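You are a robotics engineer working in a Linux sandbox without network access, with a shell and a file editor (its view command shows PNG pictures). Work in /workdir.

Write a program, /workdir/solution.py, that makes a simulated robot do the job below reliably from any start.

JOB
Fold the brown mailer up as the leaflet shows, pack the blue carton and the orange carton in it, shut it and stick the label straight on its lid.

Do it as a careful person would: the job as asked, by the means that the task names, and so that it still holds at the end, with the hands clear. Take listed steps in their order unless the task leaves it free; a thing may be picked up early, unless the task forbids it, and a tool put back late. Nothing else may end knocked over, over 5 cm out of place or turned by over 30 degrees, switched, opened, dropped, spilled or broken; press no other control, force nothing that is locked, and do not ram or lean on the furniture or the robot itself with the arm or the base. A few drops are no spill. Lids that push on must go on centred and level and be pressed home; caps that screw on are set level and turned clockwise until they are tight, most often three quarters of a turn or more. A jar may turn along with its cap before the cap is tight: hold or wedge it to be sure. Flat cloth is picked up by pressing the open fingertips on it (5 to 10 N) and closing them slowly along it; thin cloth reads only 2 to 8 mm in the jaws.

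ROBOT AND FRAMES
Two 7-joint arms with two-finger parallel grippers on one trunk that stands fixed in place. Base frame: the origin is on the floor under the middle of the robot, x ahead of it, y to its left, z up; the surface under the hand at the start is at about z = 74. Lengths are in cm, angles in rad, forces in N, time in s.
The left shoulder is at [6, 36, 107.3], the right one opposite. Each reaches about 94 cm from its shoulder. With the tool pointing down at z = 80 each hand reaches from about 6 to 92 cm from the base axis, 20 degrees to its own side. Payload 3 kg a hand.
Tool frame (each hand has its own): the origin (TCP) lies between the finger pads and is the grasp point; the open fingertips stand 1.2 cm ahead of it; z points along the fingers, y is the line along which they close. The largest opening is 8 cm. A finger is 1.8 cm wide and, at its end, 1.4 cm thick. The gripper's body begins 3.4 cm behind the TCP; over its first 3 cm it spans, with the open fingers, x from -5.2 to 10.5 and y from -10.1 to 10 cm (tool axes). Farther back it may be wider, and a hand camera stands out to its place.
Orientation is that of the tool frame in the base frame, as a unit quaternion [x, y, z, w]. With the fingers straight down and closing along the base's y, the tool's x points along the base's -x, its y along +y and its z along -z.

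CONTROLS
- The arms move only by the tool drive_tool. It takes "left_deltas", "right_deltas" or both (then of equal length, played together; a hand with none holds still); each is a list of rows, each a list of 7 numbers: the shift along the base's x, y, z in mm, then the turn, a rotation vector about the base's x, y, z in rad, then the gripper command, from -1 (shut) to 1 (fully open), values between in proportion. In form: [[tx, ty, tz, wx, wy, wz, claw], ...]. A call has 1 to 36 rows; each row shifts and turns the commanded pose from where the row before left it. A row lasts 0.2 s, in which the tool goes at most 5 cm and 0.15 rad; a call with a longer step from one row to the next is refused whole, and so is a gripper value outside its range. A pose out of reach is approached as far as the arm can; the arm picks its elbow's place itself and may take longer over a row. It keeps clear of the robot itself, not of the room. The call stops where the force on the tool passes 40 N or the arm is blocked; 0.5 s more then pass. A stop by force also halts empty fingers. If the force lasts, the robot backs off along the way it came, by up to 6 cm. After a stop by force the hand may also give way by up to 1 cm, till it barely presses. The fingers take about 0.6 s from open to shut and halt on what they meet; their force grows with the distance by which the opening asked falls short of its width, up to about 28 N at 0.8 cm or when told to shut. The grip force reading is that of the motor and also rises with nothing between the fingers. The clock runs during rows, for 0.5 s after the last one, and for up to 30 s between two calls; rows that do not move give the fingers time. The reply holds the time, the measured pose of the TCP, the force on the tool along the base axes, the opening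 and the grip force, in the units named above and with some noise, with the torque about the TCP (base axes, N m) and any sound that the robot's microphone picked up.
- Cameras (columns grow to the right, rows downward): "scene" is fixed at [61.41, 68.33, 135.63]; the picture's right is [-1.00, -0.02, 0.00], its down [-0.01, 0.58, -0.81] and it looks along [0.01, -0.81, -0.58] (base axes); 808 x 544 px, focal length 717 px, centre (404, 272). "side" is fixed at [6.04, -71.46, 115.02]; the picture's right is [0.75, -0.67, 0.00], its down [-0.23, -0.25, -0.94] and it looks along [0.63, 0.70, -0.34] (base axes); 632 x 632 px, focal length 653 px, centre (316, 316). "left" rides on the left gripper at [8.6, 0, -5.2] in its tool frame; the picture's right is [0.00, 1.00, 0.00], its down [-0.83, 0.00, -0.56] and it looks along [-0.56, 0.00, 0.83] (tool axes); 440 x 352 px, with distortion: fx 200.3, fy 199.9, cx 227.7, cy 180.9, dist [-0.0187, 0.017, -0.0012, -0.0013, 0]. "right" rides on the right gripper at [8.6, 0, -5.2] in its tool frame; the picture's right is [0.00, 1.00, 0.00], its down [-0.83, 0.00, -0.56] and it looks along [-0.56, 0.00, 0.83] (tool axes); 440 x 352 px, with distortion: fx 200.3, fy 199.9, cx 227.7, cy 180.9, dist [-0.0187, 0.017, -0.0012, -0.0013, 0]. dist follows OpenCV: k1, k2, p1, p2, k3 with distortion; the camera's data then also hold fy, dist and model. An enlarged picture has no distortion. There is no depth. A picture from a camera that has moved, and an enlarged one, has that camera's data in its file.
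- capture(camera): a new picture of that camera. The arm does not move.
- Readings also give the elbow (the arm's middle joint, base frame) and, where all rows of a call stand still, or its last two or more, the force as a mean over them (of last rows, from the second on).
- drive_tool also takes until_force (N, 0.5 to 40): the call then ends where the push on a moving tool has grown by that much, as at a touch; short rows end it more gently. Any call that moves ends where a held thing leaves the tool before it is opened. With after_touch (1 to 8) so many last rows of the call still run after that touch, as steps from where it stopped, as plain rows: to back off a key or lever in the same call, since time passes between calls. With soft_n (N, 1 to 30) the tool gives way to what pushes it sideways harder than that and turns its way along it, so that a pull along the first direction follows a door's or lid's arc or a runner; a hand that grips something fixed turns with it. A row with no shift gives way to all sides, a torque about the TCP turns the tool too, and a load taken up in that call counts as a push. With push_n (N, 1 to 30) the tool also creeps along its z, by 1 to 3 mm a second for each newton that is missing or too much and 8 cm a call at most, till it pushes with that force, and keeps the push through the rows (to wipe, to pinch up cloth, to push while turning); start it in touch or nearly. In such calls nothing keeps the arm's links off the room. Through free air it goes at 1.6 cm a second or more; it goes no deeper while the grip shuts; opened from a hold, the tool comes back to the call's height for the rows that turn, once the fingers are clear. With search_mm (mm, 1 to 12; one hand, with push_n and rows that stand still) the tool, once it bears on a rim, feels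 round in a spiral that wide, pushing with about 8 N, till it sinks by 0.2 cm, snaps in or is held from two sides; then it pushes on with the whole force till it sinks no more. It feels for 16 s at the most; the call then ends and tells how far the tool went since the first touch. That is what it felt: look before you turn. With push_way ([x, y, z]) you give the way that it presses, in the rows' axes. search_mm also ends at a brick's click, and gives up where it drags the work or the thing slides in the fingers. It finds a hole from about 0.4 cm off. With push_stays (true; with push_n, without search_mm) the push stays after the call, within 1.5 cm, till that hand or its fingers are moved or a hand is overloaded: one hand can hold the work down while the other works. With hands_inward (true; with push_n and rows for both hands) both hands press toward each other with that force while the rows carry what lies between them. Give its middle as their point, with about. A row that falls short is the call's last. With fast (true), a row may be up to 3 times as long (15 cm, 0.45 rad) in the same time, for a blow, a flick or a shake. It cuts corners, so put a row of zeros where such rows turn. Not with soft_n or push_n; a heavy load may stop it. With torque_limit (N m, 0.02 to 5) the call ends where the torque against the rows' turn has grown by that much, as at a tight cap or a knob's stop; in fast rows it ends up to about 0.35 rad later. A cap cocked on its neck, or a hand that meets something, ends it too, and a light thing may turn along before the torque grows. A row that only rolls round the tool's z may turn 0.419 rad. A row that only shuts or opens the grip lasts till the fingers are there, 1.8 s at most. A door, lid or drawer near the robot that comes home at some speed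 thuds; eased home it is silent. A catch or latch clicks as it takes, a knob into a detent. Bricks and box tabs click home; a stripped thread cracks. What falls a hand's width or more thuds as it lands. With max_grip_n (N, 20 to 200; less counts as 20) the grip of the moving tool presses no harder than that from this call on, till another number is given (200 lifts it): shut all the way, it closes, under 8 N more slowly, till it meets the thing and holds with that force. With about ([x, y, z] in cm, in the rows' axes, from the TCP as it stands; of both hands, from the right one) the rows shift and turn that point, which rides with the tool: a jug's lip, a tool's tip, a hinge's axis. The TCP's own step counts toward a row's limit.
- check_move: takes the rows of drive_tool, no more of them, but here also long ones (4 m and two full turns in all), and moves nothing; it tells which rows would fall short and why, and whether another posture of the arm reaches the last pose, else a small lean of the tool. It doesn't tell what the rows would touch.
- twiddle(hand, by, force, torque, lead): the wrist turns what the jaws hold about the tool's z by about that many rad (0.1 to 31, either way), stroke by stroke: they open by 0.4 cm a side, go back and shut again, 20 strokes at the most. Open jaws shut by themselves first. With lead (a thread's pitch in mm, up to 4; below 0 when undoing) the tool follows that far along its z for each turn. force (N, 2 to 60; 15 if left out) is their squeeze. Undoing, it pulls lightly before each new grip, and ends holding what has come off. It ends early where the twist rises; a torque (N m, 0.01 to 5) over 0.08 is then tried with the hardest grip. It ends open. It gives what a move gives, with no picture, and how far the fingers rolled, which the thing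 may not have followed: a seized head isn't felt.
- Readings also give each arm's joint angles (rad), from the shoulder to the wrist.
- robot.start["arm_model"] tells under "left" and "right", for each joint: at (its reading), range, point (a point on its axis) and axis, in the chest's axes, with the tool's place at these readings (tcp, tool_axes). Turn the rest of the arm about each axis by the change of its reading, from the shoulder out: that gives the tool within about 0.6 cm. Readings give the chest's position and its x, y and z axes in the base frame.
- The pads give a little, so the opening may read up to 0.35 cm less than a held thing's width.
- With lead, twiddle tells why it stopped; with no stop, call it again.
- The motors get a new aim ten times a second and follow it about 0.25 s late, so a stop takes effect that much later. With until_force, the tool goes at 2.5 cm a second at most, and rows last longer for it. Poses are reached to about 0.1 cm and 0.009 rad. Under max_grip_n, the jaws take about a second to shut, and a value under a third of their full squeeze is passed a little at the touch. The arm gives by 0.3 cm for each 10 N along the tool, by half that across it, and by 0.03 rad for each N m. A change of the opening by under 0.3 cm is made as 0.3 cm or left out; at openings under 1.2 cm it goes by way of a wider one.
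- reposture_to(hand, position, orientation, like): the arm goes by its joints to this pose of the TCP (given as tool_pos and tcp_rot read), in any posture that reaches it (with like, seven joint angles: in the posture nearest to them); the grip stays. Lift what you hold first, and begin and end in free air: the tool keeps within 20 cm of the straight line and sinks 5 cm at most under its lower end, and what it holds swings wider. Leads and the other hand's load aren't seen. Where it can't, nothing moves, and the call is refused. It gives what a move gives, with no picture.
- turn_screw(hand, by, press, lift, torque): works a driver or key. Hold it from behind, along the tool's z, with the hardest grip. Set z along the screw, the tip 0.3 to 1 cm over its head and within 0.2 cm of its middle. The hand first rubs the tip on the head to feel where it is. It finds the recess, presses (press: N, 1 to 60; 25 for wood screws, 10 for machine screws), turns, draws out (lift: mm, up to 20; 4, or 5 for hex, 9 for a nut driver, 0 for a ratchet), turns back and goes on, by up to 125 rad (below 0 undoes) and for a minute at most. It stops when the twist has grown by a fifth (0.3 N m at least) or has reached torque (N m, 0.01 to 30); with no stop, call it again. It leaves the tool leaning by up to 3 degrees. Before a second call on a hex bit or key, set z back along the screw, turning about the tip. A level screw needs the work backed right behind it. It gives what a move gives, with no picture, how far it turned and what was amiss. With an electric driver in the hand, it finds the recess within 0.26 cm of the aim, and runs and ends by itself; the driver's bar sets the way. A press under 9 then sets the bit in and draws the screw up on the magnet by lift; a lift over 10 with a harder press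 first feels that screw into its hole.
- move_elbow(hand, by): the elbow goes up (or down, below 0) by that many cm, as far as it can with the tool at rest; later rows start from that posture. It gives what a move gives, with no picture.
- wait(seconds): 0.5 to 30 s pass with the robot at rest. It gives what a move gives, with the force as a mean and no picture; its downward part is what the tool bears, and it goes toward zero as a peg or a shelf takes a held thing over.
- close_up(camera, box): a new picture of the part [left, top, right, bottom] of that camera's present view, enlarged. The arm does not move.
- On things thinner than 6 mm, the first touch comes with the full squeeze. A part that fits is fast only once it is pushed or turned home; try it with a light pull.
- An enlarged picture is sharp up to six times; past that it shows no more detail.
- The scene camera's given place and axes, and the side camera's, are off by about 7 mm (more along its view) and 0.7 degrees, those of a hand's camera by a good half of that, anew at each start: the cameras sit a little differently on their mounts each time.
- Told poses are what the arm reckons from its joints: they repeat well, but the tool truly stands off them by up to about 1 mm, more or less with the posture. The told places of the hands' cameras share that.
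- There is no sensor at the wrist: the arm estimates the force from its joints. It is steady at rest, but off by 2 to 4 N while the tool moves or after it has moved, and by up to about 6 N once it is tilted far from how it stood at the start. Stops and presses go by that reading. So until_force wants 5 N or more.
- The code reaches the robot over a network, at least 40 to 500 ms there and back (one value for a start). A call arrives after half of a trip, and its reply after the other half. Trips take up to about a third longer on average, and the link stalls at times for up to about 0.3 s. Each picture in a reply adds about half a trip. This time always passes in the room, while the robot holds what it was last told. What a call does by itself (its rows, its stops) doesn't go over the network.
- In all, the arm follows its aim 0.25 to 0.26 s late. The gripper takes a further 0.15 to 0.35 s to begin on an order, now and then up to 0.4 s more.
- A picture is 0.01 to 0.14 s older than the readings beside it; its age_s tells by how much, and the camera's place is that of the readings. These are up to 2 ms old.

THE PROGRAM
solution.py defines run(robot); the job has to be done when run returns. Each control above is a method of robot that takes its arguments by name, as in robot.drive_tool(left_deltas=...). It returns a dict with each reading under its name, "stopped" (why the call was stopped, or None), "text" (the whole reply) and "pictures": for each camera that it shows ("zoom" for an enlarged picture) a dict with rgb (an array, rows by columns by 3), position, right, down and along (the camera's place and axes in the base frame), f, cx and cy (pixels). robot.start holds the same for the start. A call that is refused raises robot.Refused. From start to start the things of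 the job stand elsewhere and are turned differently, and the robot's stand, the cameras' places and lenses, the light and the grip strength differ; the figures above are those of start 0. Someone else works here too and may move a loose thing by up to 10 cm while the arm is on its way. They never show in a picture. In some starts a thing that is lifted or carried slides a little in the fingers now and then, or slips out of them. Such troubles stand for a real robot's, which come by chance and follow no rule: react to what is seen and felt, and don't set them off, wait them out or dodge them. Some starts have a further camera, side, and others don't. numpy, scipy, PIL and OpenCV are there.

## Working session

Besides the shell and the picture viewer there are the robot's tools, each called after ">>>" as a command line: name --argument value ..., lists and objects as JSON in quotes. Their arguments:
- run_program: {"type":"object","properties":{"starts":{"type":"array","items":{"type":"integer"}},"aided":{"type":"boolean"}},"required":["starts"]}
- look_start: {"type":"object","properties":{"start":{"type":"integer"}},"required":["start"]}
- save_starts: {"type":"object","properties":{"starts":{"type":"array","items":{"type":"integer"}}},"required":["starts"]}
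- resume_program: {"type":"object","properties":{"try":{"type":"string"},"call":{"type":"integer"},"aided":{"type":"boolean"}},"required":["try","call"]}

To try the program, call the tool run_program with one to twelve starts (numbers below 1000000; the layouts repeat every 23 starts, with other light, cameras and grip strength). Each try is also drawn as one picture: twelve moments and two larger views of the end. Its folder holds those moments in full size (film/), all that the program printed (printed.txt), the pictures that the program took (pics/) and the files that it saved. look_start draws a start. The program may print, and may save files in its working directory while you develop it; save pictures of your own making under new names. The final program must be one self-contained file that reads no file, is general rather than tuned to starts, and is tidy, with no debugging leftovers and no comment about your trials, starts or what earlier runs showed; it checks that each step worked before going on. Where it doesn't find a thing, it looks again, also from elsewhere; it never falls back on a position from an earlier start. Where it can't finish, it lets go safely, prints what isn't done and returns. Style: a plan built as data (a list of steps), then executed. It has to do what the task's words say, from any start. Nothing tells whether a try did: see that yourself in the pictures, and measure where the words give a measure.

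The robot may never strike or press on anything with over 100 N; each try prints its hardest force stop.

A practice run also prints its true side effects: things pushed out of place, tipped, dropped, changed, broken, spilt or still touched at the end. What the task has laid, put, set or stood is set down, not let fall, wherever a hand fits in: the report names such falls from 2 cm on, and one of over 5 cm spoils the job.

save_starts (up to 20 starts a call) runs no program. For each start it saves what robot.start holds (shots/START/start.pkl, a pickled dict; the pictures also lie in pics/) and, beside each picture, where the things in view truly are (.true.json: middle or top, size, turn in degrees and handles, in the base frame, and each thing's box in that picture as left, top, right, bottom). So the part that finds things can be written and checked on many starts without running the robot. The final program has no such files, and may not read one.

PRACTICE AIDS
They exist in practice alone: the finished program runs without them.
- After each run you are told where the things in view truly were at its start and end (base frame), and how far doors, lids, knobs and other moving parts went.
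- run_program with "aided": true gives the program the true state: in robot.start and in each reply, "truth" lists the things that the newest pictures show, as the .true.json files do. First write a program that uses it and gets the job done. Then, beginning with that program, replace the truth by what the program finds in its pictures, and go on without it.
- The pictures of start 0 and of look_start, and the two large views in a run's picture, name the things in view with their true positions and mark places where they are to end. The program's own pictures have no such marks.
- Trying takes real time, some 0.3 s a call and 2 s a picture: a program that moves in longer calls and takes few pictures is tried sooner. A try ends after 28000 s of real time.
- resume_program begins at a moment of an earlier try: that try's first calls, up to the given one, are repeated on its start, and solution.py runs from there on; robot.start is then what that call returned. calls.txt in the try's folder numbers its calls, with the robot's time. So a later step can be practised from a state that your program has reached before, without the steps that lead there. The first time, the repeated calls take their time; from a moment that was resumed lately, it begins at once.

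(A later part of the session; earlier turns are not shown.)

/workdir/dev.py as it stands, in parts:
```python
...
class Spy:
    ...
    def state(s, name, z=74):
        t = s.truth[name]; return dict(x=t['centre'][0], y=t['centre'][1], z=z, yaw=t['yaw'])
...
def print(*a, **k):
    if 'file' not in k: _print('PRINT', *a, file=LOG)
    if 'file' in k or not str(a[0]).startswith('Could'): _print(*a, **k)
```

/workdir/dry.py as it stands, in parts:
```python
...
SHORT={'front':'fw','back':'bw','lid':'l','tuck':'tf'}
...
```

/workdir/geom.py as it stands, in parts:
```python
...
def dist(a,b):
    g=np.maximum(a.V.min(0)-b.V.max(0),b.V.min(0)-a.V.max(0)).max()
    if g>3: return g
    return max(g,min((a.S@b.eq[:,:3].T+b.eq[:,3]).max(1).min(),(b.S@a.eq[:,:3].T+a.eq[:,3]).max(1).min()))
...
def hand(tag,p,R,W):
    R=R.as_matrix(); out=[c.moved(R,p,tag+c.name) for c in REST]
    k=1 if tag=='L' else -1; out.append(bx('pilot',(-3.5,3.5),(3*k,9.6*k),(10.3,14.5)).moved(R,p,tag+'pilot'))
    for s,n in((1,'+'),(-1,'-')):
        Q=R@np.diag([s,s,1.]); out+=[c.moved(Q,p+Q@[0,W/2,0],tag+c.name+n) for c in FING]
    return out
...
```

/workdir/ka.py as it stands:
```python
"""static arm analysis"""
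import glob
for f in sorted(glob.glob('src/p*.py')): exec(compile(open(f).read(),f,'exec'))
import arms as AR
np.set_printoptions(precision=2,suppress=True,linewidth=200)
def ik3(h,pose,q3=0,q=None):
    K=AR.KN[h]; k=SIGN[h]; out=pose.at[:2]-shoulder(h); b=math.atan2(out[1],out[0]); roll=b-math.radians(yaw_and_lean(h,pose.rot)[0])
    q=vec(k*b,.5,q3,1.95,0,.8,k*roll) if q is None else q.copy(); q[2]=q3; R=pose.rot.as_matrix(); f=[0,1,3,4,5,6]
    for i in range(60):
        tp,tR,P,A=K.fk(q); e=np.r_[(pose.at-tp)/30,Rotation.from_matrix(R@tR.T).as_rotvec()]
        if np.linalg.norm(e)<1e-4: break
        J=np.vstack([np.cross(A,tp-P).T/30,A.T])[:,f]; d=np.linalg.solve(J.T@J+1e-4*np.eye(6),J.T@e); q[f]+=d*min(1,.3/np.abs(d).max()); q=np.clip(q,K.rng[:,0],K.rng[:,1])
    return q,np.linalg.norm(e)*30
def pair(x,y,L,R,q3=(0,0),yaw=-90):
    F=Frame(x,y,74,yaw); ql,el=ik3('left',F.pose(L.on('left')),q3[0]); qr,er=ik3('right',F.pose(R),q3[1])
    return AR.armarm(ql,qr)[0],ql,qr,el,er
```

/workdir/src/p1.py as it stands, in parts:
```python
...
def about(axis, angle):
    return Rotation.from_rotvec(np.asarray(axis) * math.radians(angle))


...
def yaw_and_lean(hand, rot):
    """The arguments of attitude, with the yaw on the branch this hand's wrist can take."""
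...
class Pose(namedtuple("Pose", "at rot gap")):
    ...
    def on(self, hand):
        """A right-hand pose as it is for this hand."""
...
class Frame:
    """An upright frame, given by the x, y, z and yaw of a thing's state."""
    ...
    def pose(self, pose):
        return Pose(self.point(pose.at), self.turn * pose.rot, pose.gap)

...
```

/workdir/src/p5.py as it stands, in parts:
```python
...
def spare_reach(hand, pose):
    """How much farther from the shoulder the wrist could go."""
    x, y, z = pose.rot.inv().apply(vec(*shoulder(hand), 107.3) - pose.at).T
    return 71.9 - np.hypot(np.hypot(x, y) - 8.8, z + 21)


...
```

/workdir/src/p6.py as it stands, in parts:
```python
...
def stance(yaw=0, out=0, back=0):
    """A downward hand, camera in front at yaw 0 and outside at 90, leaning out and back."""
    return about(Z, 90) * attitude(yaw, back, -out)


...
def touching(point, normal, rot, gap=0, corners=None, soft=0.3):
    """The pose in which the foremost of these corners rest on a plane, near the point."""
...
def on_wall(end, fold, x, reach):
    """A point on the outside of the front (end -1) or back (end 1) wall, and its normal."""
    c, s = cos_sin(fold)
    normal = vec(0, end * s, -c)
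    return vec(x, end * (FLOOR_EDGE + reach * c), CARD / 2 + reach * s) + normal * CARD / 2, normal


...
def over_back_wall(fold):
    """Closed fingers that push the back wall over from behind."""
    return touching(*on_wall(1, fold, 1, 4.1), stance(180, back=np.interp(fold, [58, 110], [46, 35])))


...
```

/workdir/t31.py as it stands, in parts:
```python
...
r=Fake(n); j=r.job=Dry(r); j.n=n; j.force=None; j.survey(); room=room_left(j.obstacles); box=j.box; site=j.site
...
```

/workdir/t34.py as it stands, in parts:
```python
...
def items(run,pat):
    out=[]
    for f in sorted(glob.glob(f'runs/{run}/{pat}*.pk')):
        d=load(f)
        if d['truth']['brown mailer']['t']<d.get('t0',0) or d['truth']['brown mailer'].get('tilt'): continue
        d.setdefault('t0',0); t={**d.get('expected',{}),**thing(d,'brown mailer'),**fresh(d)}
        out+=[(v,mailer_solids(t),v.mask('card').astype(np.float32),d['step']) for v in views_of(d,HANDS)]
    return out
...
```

```bash
cd /workdir; cat > gx.py <<'E'
from dry import *
import ka
def gaps(state,R=None,L=None,lim=9,skip=('tip',)):
    ang={SHORT[k]:v for k,v in state.items()}; B=geom.box(ang)+[geom.bx('table',(-45,45),(-45,50),(0,3))]; out=[]
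    Hs=[geom.hand(t,*q) for t,q in(('L',L and L.on('left')),('R',R)) if q is not None]
    for H in Hs:
        for a in H:
            if not any(k in a.name for k in skip): out+=[(round(float(geom.dist(a,b)),2),a.name,b.name) for b in B]
    if len(Hs)==2: out+=[(round(float(geom.dist(a,b)),2),a.name,b.name) for a in Hs[0] for b in Hs[1]]
    return sorted(out)
E
cat > t40.py <<'E'
from gx import *
def S(f): return {'front':84,'back':f,'lid':3,'right back ear':-max(f-122,0)*1.5,'left back ear':-max(f-122,0)*1.5,'right wing':8}
F=Frame(61,8,74,-90)
for f in (58,100,140): print(f,gaps(S(f),over_back_wall(f))[:3])
for f in (64,100,140):
    res=[]
    for yaw,out,back in product((120,135,150,165,180,195,210),(0,10,20,30,40,50),(0,10,20,30,40)):
        p=touching(*on_wall(1,f,4,4.1),stance(yaw,out,back)); sp=spare_reach('right',F.pose(p))
        if sp<-5: continue
        res.append((sp,yaw,out,back,p))
    k=0
    for sp,yaw,out,back,p in sorted(res,key=lambda r:-r[0]):
        g=gaps(S(f),p)
        g=[x for x in g if not('shin' in x[1] and x[2]=='bw')]
        if g[0][0]>.6: print(f,round(sp,1),yaw,out,back,g[:2]); k+=1
        if k>5: break
E
time python3 t40.py
```

```text
58 [(-0.36, 'Rcam', 'table'), (-0.14, 'Rblk', 'l'), (-0.05, 'Rwrist', 'tf')]
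100 [(1.0, 'Rshin+', 'bw'), (1.0, 'Rshin-', 'bw'), (1.3, 'Rshin+', 'l')]
140 [(1.75, 'Rshin+', 'l'), (1.75, 'Rshin-', 'l'), (1.76, 'Rshin+', 'bw')]
100 0.4 165 20 30 [(0.76, 'Rblk', 'l'), (1.06, 'Rbody', 'rlw')]
100 -0.8 195 10 30 [(0.65, 'Rblk', 'l'), (0.76, 'Rblk', 'rlw')]
100 -0.9 180 10 30 [(0.62, 'Rblk', 'l'), (1.14, 'Rshin+', 'l')]
100 -1.2 165 10 30 [(0.8, 'Rblk', 'l'), (1.09, 'Rshin+', 'l')]
100 -1.5 180 30 40 [(0.88, 'Rbody', 'rbe'), (1.11, 'Rblk', 'rlw')]
100 -2.6 195 20 40 [(1.17, 'Rblk', 'l'), (1.17, 'Rblk', 'rlw')]
140 12.7 210 20 0 [(1.02, 'Rshin-', 'l'), (1.04, 'Rblk', 'l')]
140 12.3 165 20 0 [(0.69, 'Rbody', 'rbe'), (0.9, 'Rshin+', 'l')]
140 11.3 195 10 0 [(1.04, 'Rshin-', 'l'), (1.19, 'Rshin+', 'l')]
140 11.2 210 10 0 [(1.09, 'Rshin-', 'l'), (1.56, 'Rblk', 'l')]
140 11.1 180 10 0 [(1.07, 'Rshin+', 'l'), (1.08, 'Rshin-', 'l')]
140 10.9 165 10 0 [(0.97, 'Rshin+', 'l'), (1.42, 'Rshin-', 'l')]
real	0m2.190s
user	0m2.330s
sys	0m0.036s
```

```bash
cd /workdir; cat > t40.py <<'E'
from gx import *
from multiprocessing import Pool
def S(f): return {'front':84,'back':f,'lid':2,'right back ear':-max(f-122,0)*1.5,'left back ear':-max(f-122,0)*1.5,'right wing':8}
F=Frame(61,8,74,-90)
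def att(az,lean,roll): return about(Z,az)*stance(roll,out=lean)
def work(f):
    res=[];out_=[]
    for az,lean,roll,x in product(range(20,91,10),range(30,76,9),range(-180,180,15),(4,7)):
        p=touching(*on_wall(1,f,x,4.2),att(az,lean,roll)); sp=spare_reach('right',F.pose(p)); y=yaw_and_lean('right',F.pose(p).rot)[0]
        if sp<-8 or not -60<y<225: continue
        res.append((sp,az,lean,roll,x,p))
    for sp,az,lean,roll,x,p in sorted(res,key=lambda r:-r[0]):
        if (p.at+p.rot.apply([[11,0,-5.3],[0,10.2,-3.6],[0,-10.2,-3.6],[-5.3,0,-4.6]]))[:,2].min()<.6: continue
        g=[x for x in gaps(S(f),p) if not('shin' in x[1] and x[2]=='bw')]
        if g[0][0]>.35: out_.append(f'{f} sp {sp:.1f} az{az} lean{lean} roll{roll} x{x} {g[:2]}')
        if len(out_)>8: break
    return out_
for o in Pool(2).map(work,(68,80)): print(*o,sep='\n')
E
time python3 t40.py
```

```text
80 sp -2.9 az60 lean48 roll-45 x7 [(0.45, 'Rarm', 'rlw'), (0.5, 'Rcam', 'rlw')]
80 sp -4.4 az50 lean66 roll-105 x7 [(0.68, 'Rblk', 'table'), (0.78, 'Rbody', 'rlw')]
80 sp -7.3 az80 lean48 roll120 x7 [(0.41, 'Rbody', 'l'), (0.46, 'Rcam', 'table')]
80 sp -7.5 az60 lean66 roll-105 x7 [(0.63, 'Rblk', 'table'), (0.96, 'Rshin-', 'l')]
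real	0m3.922s
user	0m7.213s
sys	0m0.076s
```

```bash
cd /workdir; cat > t40.py <<'E'
from gx import *
from multiprocessing import Pool
def S(f): return {'front':84,'back':f,'lid':0,'right back ear':-max(f-122,0)*1.5,'left back ear':-max(f-122,0)*1.5,'right wing':2}
F=Frame(61,8,74,-90)
def att(az,lean,roll): return about(Z,az)*stance(roll,out=lean)
def work(a):
    f,r=a; res=[];out_=[]
    for az,lean,roll,x in product(range(0,91,10),range(26,76,7),range(-180,180,15),(7,)):
        p=touching(*on_wall(1,f,x,r),att(az,lean,roll)); sp=spare_reach('right',F.pose(p)); y=yaw_and_lean('right',F.pose(p).rot)[0]
        if sp<-5 or not -60<y<225: continue
        res.append((sp,az,lean,roll,x,p))
    for sp,az,lean,roll,x,p in sorted(res,key=lambda r:-r[0]):
        if (p.at+p.rot.apply([[11,0,-5.3],[0,10.2,-3.6],[0,-10.2,-3.6],[-5.3,0,-4.6]]))[:,2].min()<.6: continue
        g=gaps(S(f),p)
        if g[0][0]>-.1 and [x for x in g if 'shin' not in x[1]][0][0]>.3: out_.append(f'sp{sp:.1f} az{az} l{lean} r{roll} {g[0][1][1:]}/{g[0][2]}={g[0][0]};')
        if len(out_)>3: break
    return f'{f} r{r}: '+' '.join(out_)
for o in Pool(2).map(work,list(product((62,80,100,120,144),(6.3,8,11)))): print(o)
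E
time python3 t40.py
```

```text
62 r6.3: sp-2.9 az40 l68 r-60 shin-/rlw=0.6; sp-3.4 az50 l54 r-60 body/rlw=0.33; sp-4.2 az40 l75 r-75 shin-/rlw=0.67; sp-4.2 az40 l75 r-90 body/rlw=0.43;
62 r8: sp-0.8 az30 l75 r-60 body/rlw=0.34; sp-2.9 az40 l68 r-45 body/table=0.42; sp-3.3 az40 l68 r-60 body/rlw=0.5; sp-4.4 az40 l75 r-60 shin-/rlw=0.75;
62 r11: sp-1.0 az30 l75 r-30 shin+/l=0.5; sp-1.2 az30 l75 r-45 body/rlw=0.52; sp-3.8 az40 l68 r135 blk/rlw=0.38; sp-3.8 az40 l68 r-45 shin+/l=0.56;
80 r6.3: sp4.5 az30 l54 r-30 shin-/rlw=0.47; sp4.2 az30 l54 r-45 body/rlw=0.34; sp3.4 az40 l40 r-45 body/rlw=0.33; sp3.3 az30 l61 r-45 shin-/rlw=0.57;
80 r8: sp6.2 az20 l68 r-30 body/rlw=0.31; sp4.5 az30 l54 r-30 shin-/rlw=0.5; sp3.7 az30 l61 r-30 shin+/rlw=0.6; sp3.4 az30 l61 r-45 body/rlw=0.46;
80 r11: sp6.6 az20 l68 r-15 body/rlw=0.33; sp6.0 az20 l75 r-15 shin+/rlw=0.43; sp5.7 az20 l75 r-30 body/rlw=0.33; sp5.1 az30 l47 r150 body/rlw=0.31;
100 r6.3: sp12.4 az10 l54 r0 body/rlw=0.33; sp10.6 az20 l26 r-15 shin-/l=0.49; sp10.5 az20 l33 r-15 shin-/l=0.57; sp10.3 az20 l40 r-15 shin-/rlw=0.62;
100 r8: sp13.1 az10 l54 r0 body/rlw=0.32; sp11.0 az20 l26 r-15 shin-/l=0.5; sp11.0 az20 l33 r-15 shin-/l=0.58; sp10.8 az20 l40 r-15 shin-/rlw=0.61;
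100 r11: sp14.1 az10 l54 r0 body/rlw=0.31; sp11.7 az20 l26 r-15 shin-/l=0.49; sp11.7 az20 l26 r165 shin+/l=0.49; sp11.7 az20 l33 r165 shin+/l=0.57;
120 r6.3: sp16.8 az0 l54 r15 body/rbe=0.47; sp16.7 az0 l47 r15 shin-/rlw=0.51; sp16.6 az0 l54 r0 body/rlw=0.45; sp16.5 az0 l47 r0 body/rlw=0.54;
120 r8: sp17.9 az0 l54 r15 body/rlw=0.5; sp17.9 az0 l61 r15 body/rlw=0.31; sp17.8 az0 l47 r15 shin-/rlw=0.61; sp17.4 az0 l40 r15 shin+/rlw=0.65;
120 r11: sp19.8 az0 l54 r15 body/rlw=0.43; sp19.7 az0 l54 r30 body/tf=0.4; sp19.6 az0 l47 r-165 blk/rlw=0.45; sp19.6 az0 l47 r15 shin-/rlw=0.63;
144 r6.3: sp18.0 az0 l40 r30 body/rbe=0.62; sp18.0 az0 l40 r-150 blk/rlw=0.46; sp18.0 az0 l47 r0 body/riw=0.59; sp18.0 az0 l47 r-180 body/riw=0.59;
144 r8: sp19.9 az0 l54 r15 body/riw=0.46; sp19.9 az0 l47 r30 body/rbe=0.74; sp19.8 az0 l47 r45 body/rbe=0.73; sp19.7 az0 l47 r15 shin-/rlw=0.94;
144 r11: sp22.7 az0 l61 r-150 blk/rlw=0.64; sp22.7 az0 l61 r30 body/rlw=0.66; sp22.6 az0 l54 r30 shin-/rlw=0.86; sp22.6 az0 l54 r-150 blk/rlw=0.76;
real	0m11.285s
user	0m22.073s
sys	0m0.092s
```

```bash
cd /workdir && wc -l src/*.py && cat src/p1.py src/p2.py
```

```text
  116 src/p1.py
   69 src/p2.py
  187 src/p3.py
  175 src/p4.py
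  125 src/p5.py
  214 src/p6.py
  196 src/p7.py
  529 src/p8.py
   68 src/p9.py
 1679 total
"""Fold a mailer box, pack two cartons in it, shut it and stick a label on its lid.

Lengths are in cm, angles in degrees. Most hand poses are written in the frame of
the thing that is worked on. The mailer's frame has its origin on the table under
the middle of the floor panel, x to the right along the long side, y toward the
lid and z up. Poses are written for the right hand and mirrored for the left one.
"""
import math
import re
from collections import namedtuple
from contextlib import suppress
from functools import partial
from itertools import product

import cv2
import numpy as np
from scipy import ndimage
from scipy.spatial.transform import Rotation

HANDS = ("left", "right")
SIGN = {"left": -1, "right": 1}
OTHER = {"left": "right", "right": "left"}
X, Y, Z = np.eye(3)


class Trouble(Exception):
    """A step did not come out as it should."""


# ---------------------------------------------------------------- frames and poses

def vec(*values):
    return np.array(values, float)


def cos_sin(angle):
    return math.cos(math.radians(angle)), math.sin(math.radians(angle))


def wrap(angle, period=360):
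    return (angle + period / 2) % period - period / 2


def about(axis, angle):
    return Rotation.from_rotvec(np.asarray(axis) * math.radians(angle))


def steps(first, last, stride):
    """Evenly spaced values from first to last, at most a stride apart."""
    return np.linspace(first, last, 1 + max(1, math.ceil(abs(last - first) / stride)))


def is_near(state, place, along, across, turned):
    return (abs(state["x"] - place["x"]) < along and abs(state["y"] - place["y"]) < across
            and abs(wrap(state["yaw"] - place["yaw"])) < turned)


def attitude(yaw=0, lean_x=0, lean_y=0):
    """A downward hand turned by yaw, its wrist leaning toward the base's x and y."""
    lean = Rotation.from_rotvec(np.radians([-lean_y, lean_x, 0]))
    return lean * about(Z, yaw) * about(Y, 180)


def yaw_and_lean(hand, rot):
    """The arguments of attitude, with the yaw on the branch this hand's wrist can take."""
    up = -rot.apply(Z)
    across = math.hypot(up[0], up[1])
    lean = up[:2] / max(across, 1e-12) * math.degrees(math.atan2(across, up[2]))
    ahead = -(Rotation.from_rotvec(np.radians([lean[1], -lean[0], 0])) * rot).apply(X)
    middle = 65 * SIGN[hand]
    return vec(middle + wrap(math.degrees(math.atan2(ahead[1], ahead[0])) - middle), *lean)


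class Pose(namedtuple("Pose", "at rot gap")):
    """Place and orientation of the tool, and the opening of its fingers."""

    def shifted(self, x=0, y=0, z=0):
        return self._replace(at=self.at + vec(x, y, z))

    def level(self, z):
        return self._replace(at=vec(self.at[0], self.at[1], z))

    def opened(self, gap):
        return self._replace(gap=gap)

    def turned(self, turn, pivot):
        return Pose(pivot + turn.apply(self.at - pivot), turn * self.rot, self.gap)

    def on(self, hand):
        """A right-hand pose as it is for this hand."""
        if hand == "right":
            return self
        flip = np.diag([-1.0, 1, 1])
        rot = Rotation.from_matrix(flip @ self.rot.as_matrix() @ np.diag([1.0, -1, 1]))
        return Pose(flip @ self.at, rot, self.gap)


class Frame:
    """An upright frame, given by the x, y, z and yaw of a thing's state."""

    def __init__(self, x, y, z, yaw, **_):
        self.origin, self.turn = vec(x, y, z), about(Z, yaw)

    def point(self, points):
        return self.origin + self.turn.apply(points)

    def local_point(self, points):
        return self.turn.inv().apply(points - self.origin)

    def pose(self, pose):
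        return Pose(self.point(pose.at), self.turn * pose.rot, pose.gap)

    def local_pose(self, pose):
        return Pose(self.local_point(pose.at), self.turn.inv() * pose.rot, pose.gap)


# ---------------------------------------------------------------- shapes of the things

CARD = 0.3
CARTON = (4.6, 6.8, 2.2)
LABEL = (5.0, 7.5)
FEEDER_HEIGHT = 7.5

Panel = namedtuple("Panel", "parent hinge axis corners")


def prism(outline, low, high):
    return np.array([(x, y, z) for z in (low, high) for x, y in outline], float)


def rectangle(left, right, front, back):
    return [(left, front), (right, front), (right, back), (left, back)]


def cut_blank():
    """The mailer's convex panels as they lie flat, each hinged to an earlier one."""
    panels = {}

    def add(name, parent, hinge, axis, outline):
        panels[name] = Panel(parent, vec(*hinge, CARD / 2), vec(*axis, 0), prism(outline, 0, CARD))

    add("floor", None, (0, 0), (1, 0), rectangle(-8.87, 8.87, -5.42, 5.42))
    add("front", "floor", (0, -5.42), (-1, 0), rectangle(-8.55, 8.55, -10.7, -5.42))
    add("back", "floor", (0, 5.42), (1, 0), rectangle(-8.55, 8.55, 5.42, 10.7))
    add("lid", "back", (0, 10.7), (1, 0), rectangle(-7.75, 7.75, 10.7, 21.15))
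    tuck = [(7.25, 21.15), (7.25, 23.6), (7.07, 24.5), (6.58, 25.23), (5.85, 25.72), (4.95, 25.9)]
    add("tuck", "lid", (0, 21.15), (1, 0), [(s * x, y) for s in (1, -1) for x, y in tuck])
    ear = [(8.55, 5.7), (13.15, 5.7), (13.55, 6.1), (13.55, 8.9), (11, 10.4), (8.55, 10.5)]
    wing = [(7.75, 20.65), (12.1, 19.05), (12.1, 15.5), (11.1, 13.6), (9.35, 11.6), (7.75, 10.8)]
    inner = [(14.83, -5.2), (20.1, -4.85), (20.1, 4.85), (14.83, 5.2)]
    for side, s in SIGN.items():
        for name, parent, hinge, outline in (
                ("front ear", "front", 8.55, [(x, -y) for x, y in ear]),
                ("back ear", "back", 8.55, ear),
                ("outer", "floor", 8.87, rectangle(8.87, 14.07, -5.55, 5.55)),
                ("top", f"{side} outer", 14.07, rectangle(14.07, 14.83, -5.2, 5.2)),
                ("inner", f"{side} top", 14.83, inner),
                ("wing", "lid", 7.75, wing)):
            add(f"{side} {name}", parent, (s * hinge, 0), (0, -s), [(s * x, y) for x, y in outline])
    return panels


PANELS = cut_blank()


def mailer_solids(state):
    """The corners of every panel in the base frame; the state holds the folds by name."""
    frame = Frame(state["x"], state["y"], state["z"], state["yaw"])
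    placed = {None: (frame.turn.as_matrix(), frame.origin)}
    solids = []
    for name, panel in PANELS.items():
        turn, origin = placed[panel.parent]
        fold = cv2.Rodrigues(panel.axis * math.radians(state.get(name, 0)))[0]
        turn, origin = turn @ fold, origin + turn @ (panel.hinge - fold @ panel.hinge)
        placed[name] = turn, origin
        solids.append(panel.corners @ turn.T + origin)
    return solids


def block(width, length, height):
    """The solids function of a plain block that stands on its frame's origin."""
    corners = prism(rectangle(-width / 2, width / 2, -length / 2, length / 2), 0, height)
    return lambda state: [Frame(**state).point(corners)]
```

```bash
cd /workdir && cat src/p5.py src/p6.py
```

```text
# ---------------------------------------------------------------- the arms

ROW_TIME = 0.2
ROWS_PER_CALL = 36


def shoulder(hand):
    return vec(6, -36 * SIGN[hand])


def spare_reach(hand, pose):
    """How much farther from the shoulder the wrist could go."""
    x, y, z = pose.rot.inv().apply(vec(*shoulder(hand), 107.3) - pose.at).T
    return 71.9 - np.hypot(np.hypot(x, y) - 8.8, z + 21)


def blend(hand, first, last, share):
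    """A pose on the way between two poses; the fingers take their last opening at once."""
    start, end = yaw_and_lean(hand, first.rot), yaw_and_lean(hand, last.rot)
    return Pose(first.at + (last.at - first.at) * share,
                attitude(*(start + (end - start) * share)), last.gap)


def duration(hand, first, last, speed, spin):
    turns = [blend(hand, first, last, share).rot for share in np.linspace(0, 1, 7)]
    sharpest = max((b * a.inv()).magnitude() for a, b in zip(turns, turns[1:]))
    return max(np.linalg.norm(last.at - first.at) / speed, math.degrees(sharpest) * 6 / spin)


def row(first, last):
    shift, turn = (last.at - first.at) * 10, (last.rot * first.rot.inv()).as_rotvec()
    return [float(value) for value in (*shift, *turn, np.clip(last.gap / 4 - 1, -1, 1))]


class Arms:
    """Takes the hands through poses of the base frame and keeps the newest readings."""

    def __init__(self, robot):
        self.robot, self.reading, self.clicks = robot, robot.start, 0
        self.aim = {hand: self.pose(hand) for hand in HANDS}

    def pose(self, hand):
        return Pose(vec(*self.reading[f"{hand}_tool_pos"]),
                    Rotation.from_quat(self.reading[f"{hand}_tcp_rot"]),
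                    self.reading[f"{hand}_grip_width"])

    def settle(self, hand):
        """Count the next rows from where the hand really is."""
        self.aim[hand] = self.pose(hand).opened(self.aim[hand].gap)

    def call(self, control, **arguments):
        """Run one control; returns why it ended early, if it did."""
        try:
            reply = control(**arguments)
        except self.robot.Refused as refusal:
            raise Trouble(f"the robot refused: {refusal}") from None
        self.reading = {**self.reading, **reply}
        self.clicks += str(reply.get("heard")).count("click")
        return reply["stopped"] or ("a pose is out of reach" if "out of reach" in reply["text"] else None)

    def move(self, ways, speed=22, spin=42, dwell=0, **options):
        """Take each hand through its list of poses, the hands keeping step with each other."""
        track = [{hand: self.aim[hand] for hand in ways}]
        for index in range(max(map(len, ways.values()))):
            legs = {hand: (hand, track[-1][hand], way[min(index, len(way) - 1)])
                    for hand, way in ways.items()}
            seconds = max(duration(*leg, speed, spin) for leg in legs.values())
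            track += [{hand: blend(*leg, share) for hand, leg in legs.items()}
                      for share in steps(0, 1, ROW_TIME / max(seconds, 1e-3))[1:]]
        track += track[-1:] * round(dwell / ROW_TIME)
        for first in range(0, len(track) - 1, ROWS_PER_CALL):
            part = track[first:first + ROWS_PER_CALL + 1]
            rows = {f"{hand}_deltas": [row(a[hand], b[hand]) for a, b in zip(part, part[1:])]
                    for hand in ways}
            stop = self.call(self.robot.drive_tool, **rows, **options)
            self.aim.update(part[-1])
            if stop:
                for hand in ways:
                    self.settle(hand)
                if "left the tool" not in stop:
                    raise Trouble(stop)
                rest = track[first + int(re.search(r"row (\d+)", stop)[1]):]
                self.move({hand: [poses[hand] for poses in rest] for hand in ways},
                          speed, spin, **options)
                return

    def feel(self, hand, goal, speed=1.5):
        """Move toward the goal until the hand meets something; tells whether it did."""
        try:
            self.move({hand: [goal]}, speed, until_force=6)
        except Trouble:
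            return True
        return False

    def press(self, hand, force, seconds, way=-Z):
        """Push with this force, and keep pushing after the call."""
        rows = [row(self.aim[hand], self.aim[hand])] * min(round(seconds / ROW_TIME), ROWS_PER_CALL)
        stop = self.call(self.robot.drive_tool, **{f"{hand}_deltas": rows}, push_n=force,
                         push_way=[float(part) for part in way], push_stays=True)
        self.settle(hand)
        if stop:
            raise Trouble(stop)

    def ease_off(self, hand, rise=2.5):
        """End a push by lifting the hand."""
        self.move({hand: [self.aim[hand].shifted(z=rise)]}, 10, dwell=0.2)
        self.settle(hand)

    def wait(self, seconds):
        self.call(self.robot.wait, seconds=seconds)

    def square_elbow(self, hand):
        """Bring the elbow back over the line from shoulder to hand, if it has drifted."""
        if abs(self.reading[f"{hand}_joint angles"][2]) > 0.45:
            self.reposture(hand, self.aim[hand])

    def reposture(self, hand, pose):
        out = pose.at[:2] - shoulder(hand)
        bearing = math.atan2(out[1], out[0])
        roll = bearing - math.radians(yaw_and_lean(hand, pose.rot)[0])
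        like = [SIGN[hand] * bearing, 0.2, 0, 1.95, 0, 1.0, SIGN[hand] * roll]
        self.call(self.robot.reposture_to, hand=hand, position=pose.at.tolist(),
                  orientation=pose.rot.as_quat().tolist(), like=like)
        self.settle(hand)

# ---------------------------------------------------------------- hand poses for the folds
# All in the mailer's frame and for the right hand. A fold is 0 when flat and 90 when upright.

FLOOR_EDGE = 5.42
LID_HINGE = vec(0, 5.42, 5.43)
OUTER, INNER = -1, 1


def stance(yaw=0, out=0, back=0):
    """A downward hand, camera in front at yaw 0 and outside at 90, leaning out and back."""
    return about(Z, 90) * attitude(yaw, back, -out)


def fingertips(gap, fingers=(OUTER, INNER), thickness=1.35):
    """The corners of these fingers' end blocks, in the tool frame."""
    return np.array([(x, finger * (gap / 2 + y), z) for finger in fingers
                     for x in (-0.9, 0.9) for y in (0, thickness) for z in (-0.4, 1.2)])


def touching(point, normal, rot, gap=0, corners=None, soft=0.3):
    """The pose in which the foremost of these corners rest on a plane, near the point."""
    corners = rot.apply(fingertips(gap) if corners is None else corners)
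    heights = corners @ normal
    weights = np.exp((heights.min() - heights) / soft)
    contact = weights @ corners / weights.sum()
    return Pose(point - contact + normal * (contact @ normal - heights.min()), rot, gap)


def on_wall(end, fold, x, reach):
    """A point on the outside of the front (end -1) or back (end 1) wall, and its normal."""
    c, s = cos_sin(fold)
    normal = vec(0, end * s, -c)
    return vec(x, end * (FLOOR_EDGE + reach * c), CARD / 2 + reach * s) + normal * CARD / 2, normal


def on_lid(fold, x, reach, inward=0):
    c, s = cos_sin(fold)
    return LID_HINGE + vec(x, -reach * s - inward * c, reach * c - inward * s)


def on_card(x, y, rot):
    """Open fingertips on a panel that lies flat."""
    return touching(vec(x, y, CARD), Z, rot, 8)


HOME = Pose(vec(24, 0, 20), stance(90, out=20), 8)
SIDEWAYS = stance(-90, out=68)
ON_FLOOR = on_card(0, -0.8, stance(back=-8))
ON_FLAP = on_card(17, 0, stance(90, out=24))


def ramp(fold):
    """Closed fingers that raise the overhanging front wall from below."""
    lean = np.interp(fold, [40, 110], [25, 35])
    rot = stance(back=-lean)
    if fold < 90 - lean:
        depth = np.interp(fold, [0, 60], [2.2, 1.5])
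        return Pose(on_wall(-1, fold, 3, 5.28)[0] - rot.apply([-0.9, 0, 1.2 - depth]), rot, 0)
    return touching(*on_wall(-1, fold, 3, np.interp(fold, [65, 110], [4.05, 4.2])), rot)


def wall_grip(x, fold=88, out=0):
    """Fingers shut on the front wall."""
    c, s = cos_sin(fold)
    return Pose(vec(x, -FLOOR_EDGE - 4 * c, CARD / 2 + 4 * s),
                about(X, 90 - fold) * stance(90, out), 0)


SIDE_GRIP = wall_grip(6, out=24)


def under_wing(fold):
    """Closed fingers that come from the side and raise the back wall by the lid's wing."""
    pose = touching(*on_wall(1, fold, 0, 11.9), SIDEWAYS)
    return pose.shifted(x=11.5 - pose.at[0])


def behind_wing(fold):
    """The same with open fingers, whose back pad gets close to the wing's crease."""
    rot = SIDEWAYS * about(Z, np.interp(fold, [90, 140], [0, 20]))
    contact = on_wall(1, fold, 0, np.interp(fold, [40, 85, 130], [12.5, 11, 8.3]))
    pose = touching(*contact, rot, 8, fingertips(8, [INNER]))
    return pose.shifted(x=np.interp(fold, [90, 140], [9.9, 10.2]) - pose.at[0])


def over_back_wall(fold):
    """Closed fingers that push the back wall over from behind."""
    return touching(*on_wall(1, fold, 1, 4.1), stance(180, back=np.interp(fold, [58, 110], [46, 35])))


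def on_ear(end, fold, wall):
    """A finger that sweeps the front (end -1) or back (end 1) ear inward."""
    wall = np.interp(fold, [0, 25, 75, 105, 150], [wall, 90, 88, wall + 2, wall])
    (cw, sw), (c, s) = cos_sin(wall), cos_sin(fold)
    up, inward = vec(0, end * cw, sw), vec(0, -end * sw, cw)
    along, normal = c * X + s * inward, s * X - c * inward
    if end < 0:
        rot, gap, corners = stance(0, 17, -3), 0, fingertips(0)
        height = np.interp(fold, [30, 105, 150], [1.7, 2.6, 2.2])
    else:
        rot = stance(np.interp(fold, [0, 25, 55, 85, 145], [62, 50, 33, 23, 13]),
                     np.interp(fold, [0, 25, 55, 100], [29, 24, 15, 10]),
                     -np.interp(fold, [0, 25, 100, 145], [13, 19, 16, 18]))
        gap, corners, height = 8, fingertips(8, [OUTER]), 2.2
    point = vec(8.55, end * FLOOR_EDGE, CARD / 2) + (height + 0.7) * up + 3.6 * along
    pose = touching(point + normal * CARD / 2, normal, rot, gap, corners, 0.6)
    return pose.level(height - CARD / 2 - rot.apply(corners)[:, 2].min())


def on_flap(turn, reach, y):
    """A point on the outside of the inner wall, once that has turned so far, and its normal."""
    def heading(angle):
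        c, s = cos_sin(angle)
        return vec(c, 0, s)

    outer, normal = min(turn, 90), heading(turn - 90)
    crease = vec(8.87, y, CARD / 2) + 5.2 * heading(outer) + 0.76 * heading((outer + turn) / 2)
    return crease + reach * heading(turn) + normal * CARD / 2, normal


def flap_hook(turn):
    """The outer finger under the side flap, raising it and bending it over the ears."""
    rot = stance(out=np.interp(turn, [0, 65, 110, 180], [42, 22, 18, 20]))
    gap = np.interp(turn, [30, 90], [4.5, 2.2])
    reach = np.interp(turn, [0, 90, 130, 180], [3.7, 3.8, 3.6, 3.1])
    return touching(*on_flap(turn, reach, -0.6), rot, gap, fingertips(gap, [OUTER], 0.7))


def flap_roll(turn):
    """The inner finger rolls the inner wall down while the outer one backs the outer wall."""
    rot, gap = stance(out=np.interp(turn, [80, 120, 190, 250], [22, 14, 12, 0])), 3.0
    contact = on_flap(turn, np.interp(turn, [220, 260], [3.7, 3.05]), -0.4)
    for _ in range(6):
        pose = touching(*contact, rot, gap, fingertips(gap, [INNER]), 0.4)
        pad = (pose.at + rot.apply(fingertips(gap, [OUTER], 0.7)))[:, 0].min()
        gap = max(gap + np.interp(turn, [185, 220], [9.8, 9.1]) - pad, 4.6 if turn < 190 else 1.1)
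    return pose


def astride_side(x, out, gap):
    """Fingers on both faces of a doubled side wall."""
    return Pose(vec(x, -0.4, 3.1), stance(out=out), gap)


def lid_nudge(way, lean):
    """Closed fingers that push the upright lid forward (way 1) or backward (-1) by its wing."""
    return touching(on_lid(way * lean, 9.7, 7.8, -way * CARD / 2),
                    on_lid(way * lean, 0, 0, -way) - LID_HINGE, stance(90, out=26))


def on_wing(fold):
    """The front finger of a sideways hand, sweeping the wing forward."""
    lid = np.interp(fold, [-5, 10, 70, 100, 130], [-5, 5, 2, -6, -10])
    c, s = cos_sin(fold)
    normal = s * X - c * (on_lid(lid, 0, 0, 1) - LID_HINGE)
    point = on_lid(lid, 7.75 + 3.2 * c, 6.6, 3.2 * s) + normal * CARD / 2
    return touching(point, normal, SIDEWAYS, 7, fingertips(7, [OUTER]), 0.5)


def wing_squeeze(gap):
    """Both fingers squeeze the folded wing against the lid."""
    return Pose(vec(6.1, on_lid(-6, 0, 6.6, (gap - CARD) / 2)[1], on_wing(140).at[2]), SIDEWAYS, gap)


def on_tuck(lid, fold, reach):
    """A point on the outside of the tuck flap, and its normal."""
    c, s = cos_sin(lid + fold)
    normal = vec(0, c, s)
    return on_lid(lid, 0, 10.45) + reach * vec(0, -s, c) + normal * CARD / 2, normal


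def tuck_grip(lid, fold):
    """Fingers shut on the tuck flap, their tips near its crease."""
    point, normal = on_tuck(lid, fold, 1.7)
    return Pose(point - normal * CARD / 2 - X, stance(90, back=-lid - fold), 0)


def on_tuck_edge(lid, fold):
    """The palm on the tuck flap's free edge."""
    rot = stance(90, back=-np.interp(fold, [20, 90], [0, 10]))
    return Pose(on_tuck(lid, fold, 4.7)[0] + vec(-1, 0.6, 0) + 3.55 * rot.apply(Z), rot, 8)


def steer(lid, fold, lean=None):
    """The front fingertip on the tuck flap, the back one on the lid or, with lean, above it."""
    tip = on_tuck(lid, fold, 2.7)[0]
    span = on_lid(lid, 0, 5, -CARD / 2) - tip
    lean = math.degrees(math.atan2(-span[2], span[1])) if lean is None else lean
    gap, (c, s) = np.linalg.norm(span), cos_sin(lean)
    return Pose(tip + vec(-1, gap / 2 * c + 1.2 * s, 1.2 * c - gap / 2 * s), stance(90, back=lean), gap)


def lid_push(lid):
    """The back fingertip alone pushes the lid down."""
    return Pose(on_lid(lid, -1, 5, -CARD / 2) + vec(0, -4, 1.2), stance(90), 8)


BACKSTOP = touching(vec(5.3, 5.57, 4.1), Y, about(Z, 22) * SIDEWAYS, soft=0.1)


def label_laying(share, x, hang, lean=38):
    """The label's free end touches the shut lid at share 0; at 1 it lies on it."""
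    c, s = cos_sin(lean)
    top, clearance = LID_HINGE[2] + CARD / 2, 1.2 * c + 1.35 * s + 0.15
    end = LABEL[1] / 2 - 0.2
    first = vec(x, end - hang * s, top + hang * c)
    last = vec(x, end - hang + clearance / c * (1 - s), top + clearance)
    return Pose(first + (last - first) * share, about(X, lean) * stance(90), 0)


def dab(x, y):
    """Closed fingers that come from the back and side and rest on the shut lid."""
    return touching(vec(x, y, LID_HINGE[2] + CARD / 2), Z, about(Z, 35) * stance(90, out=52))
```

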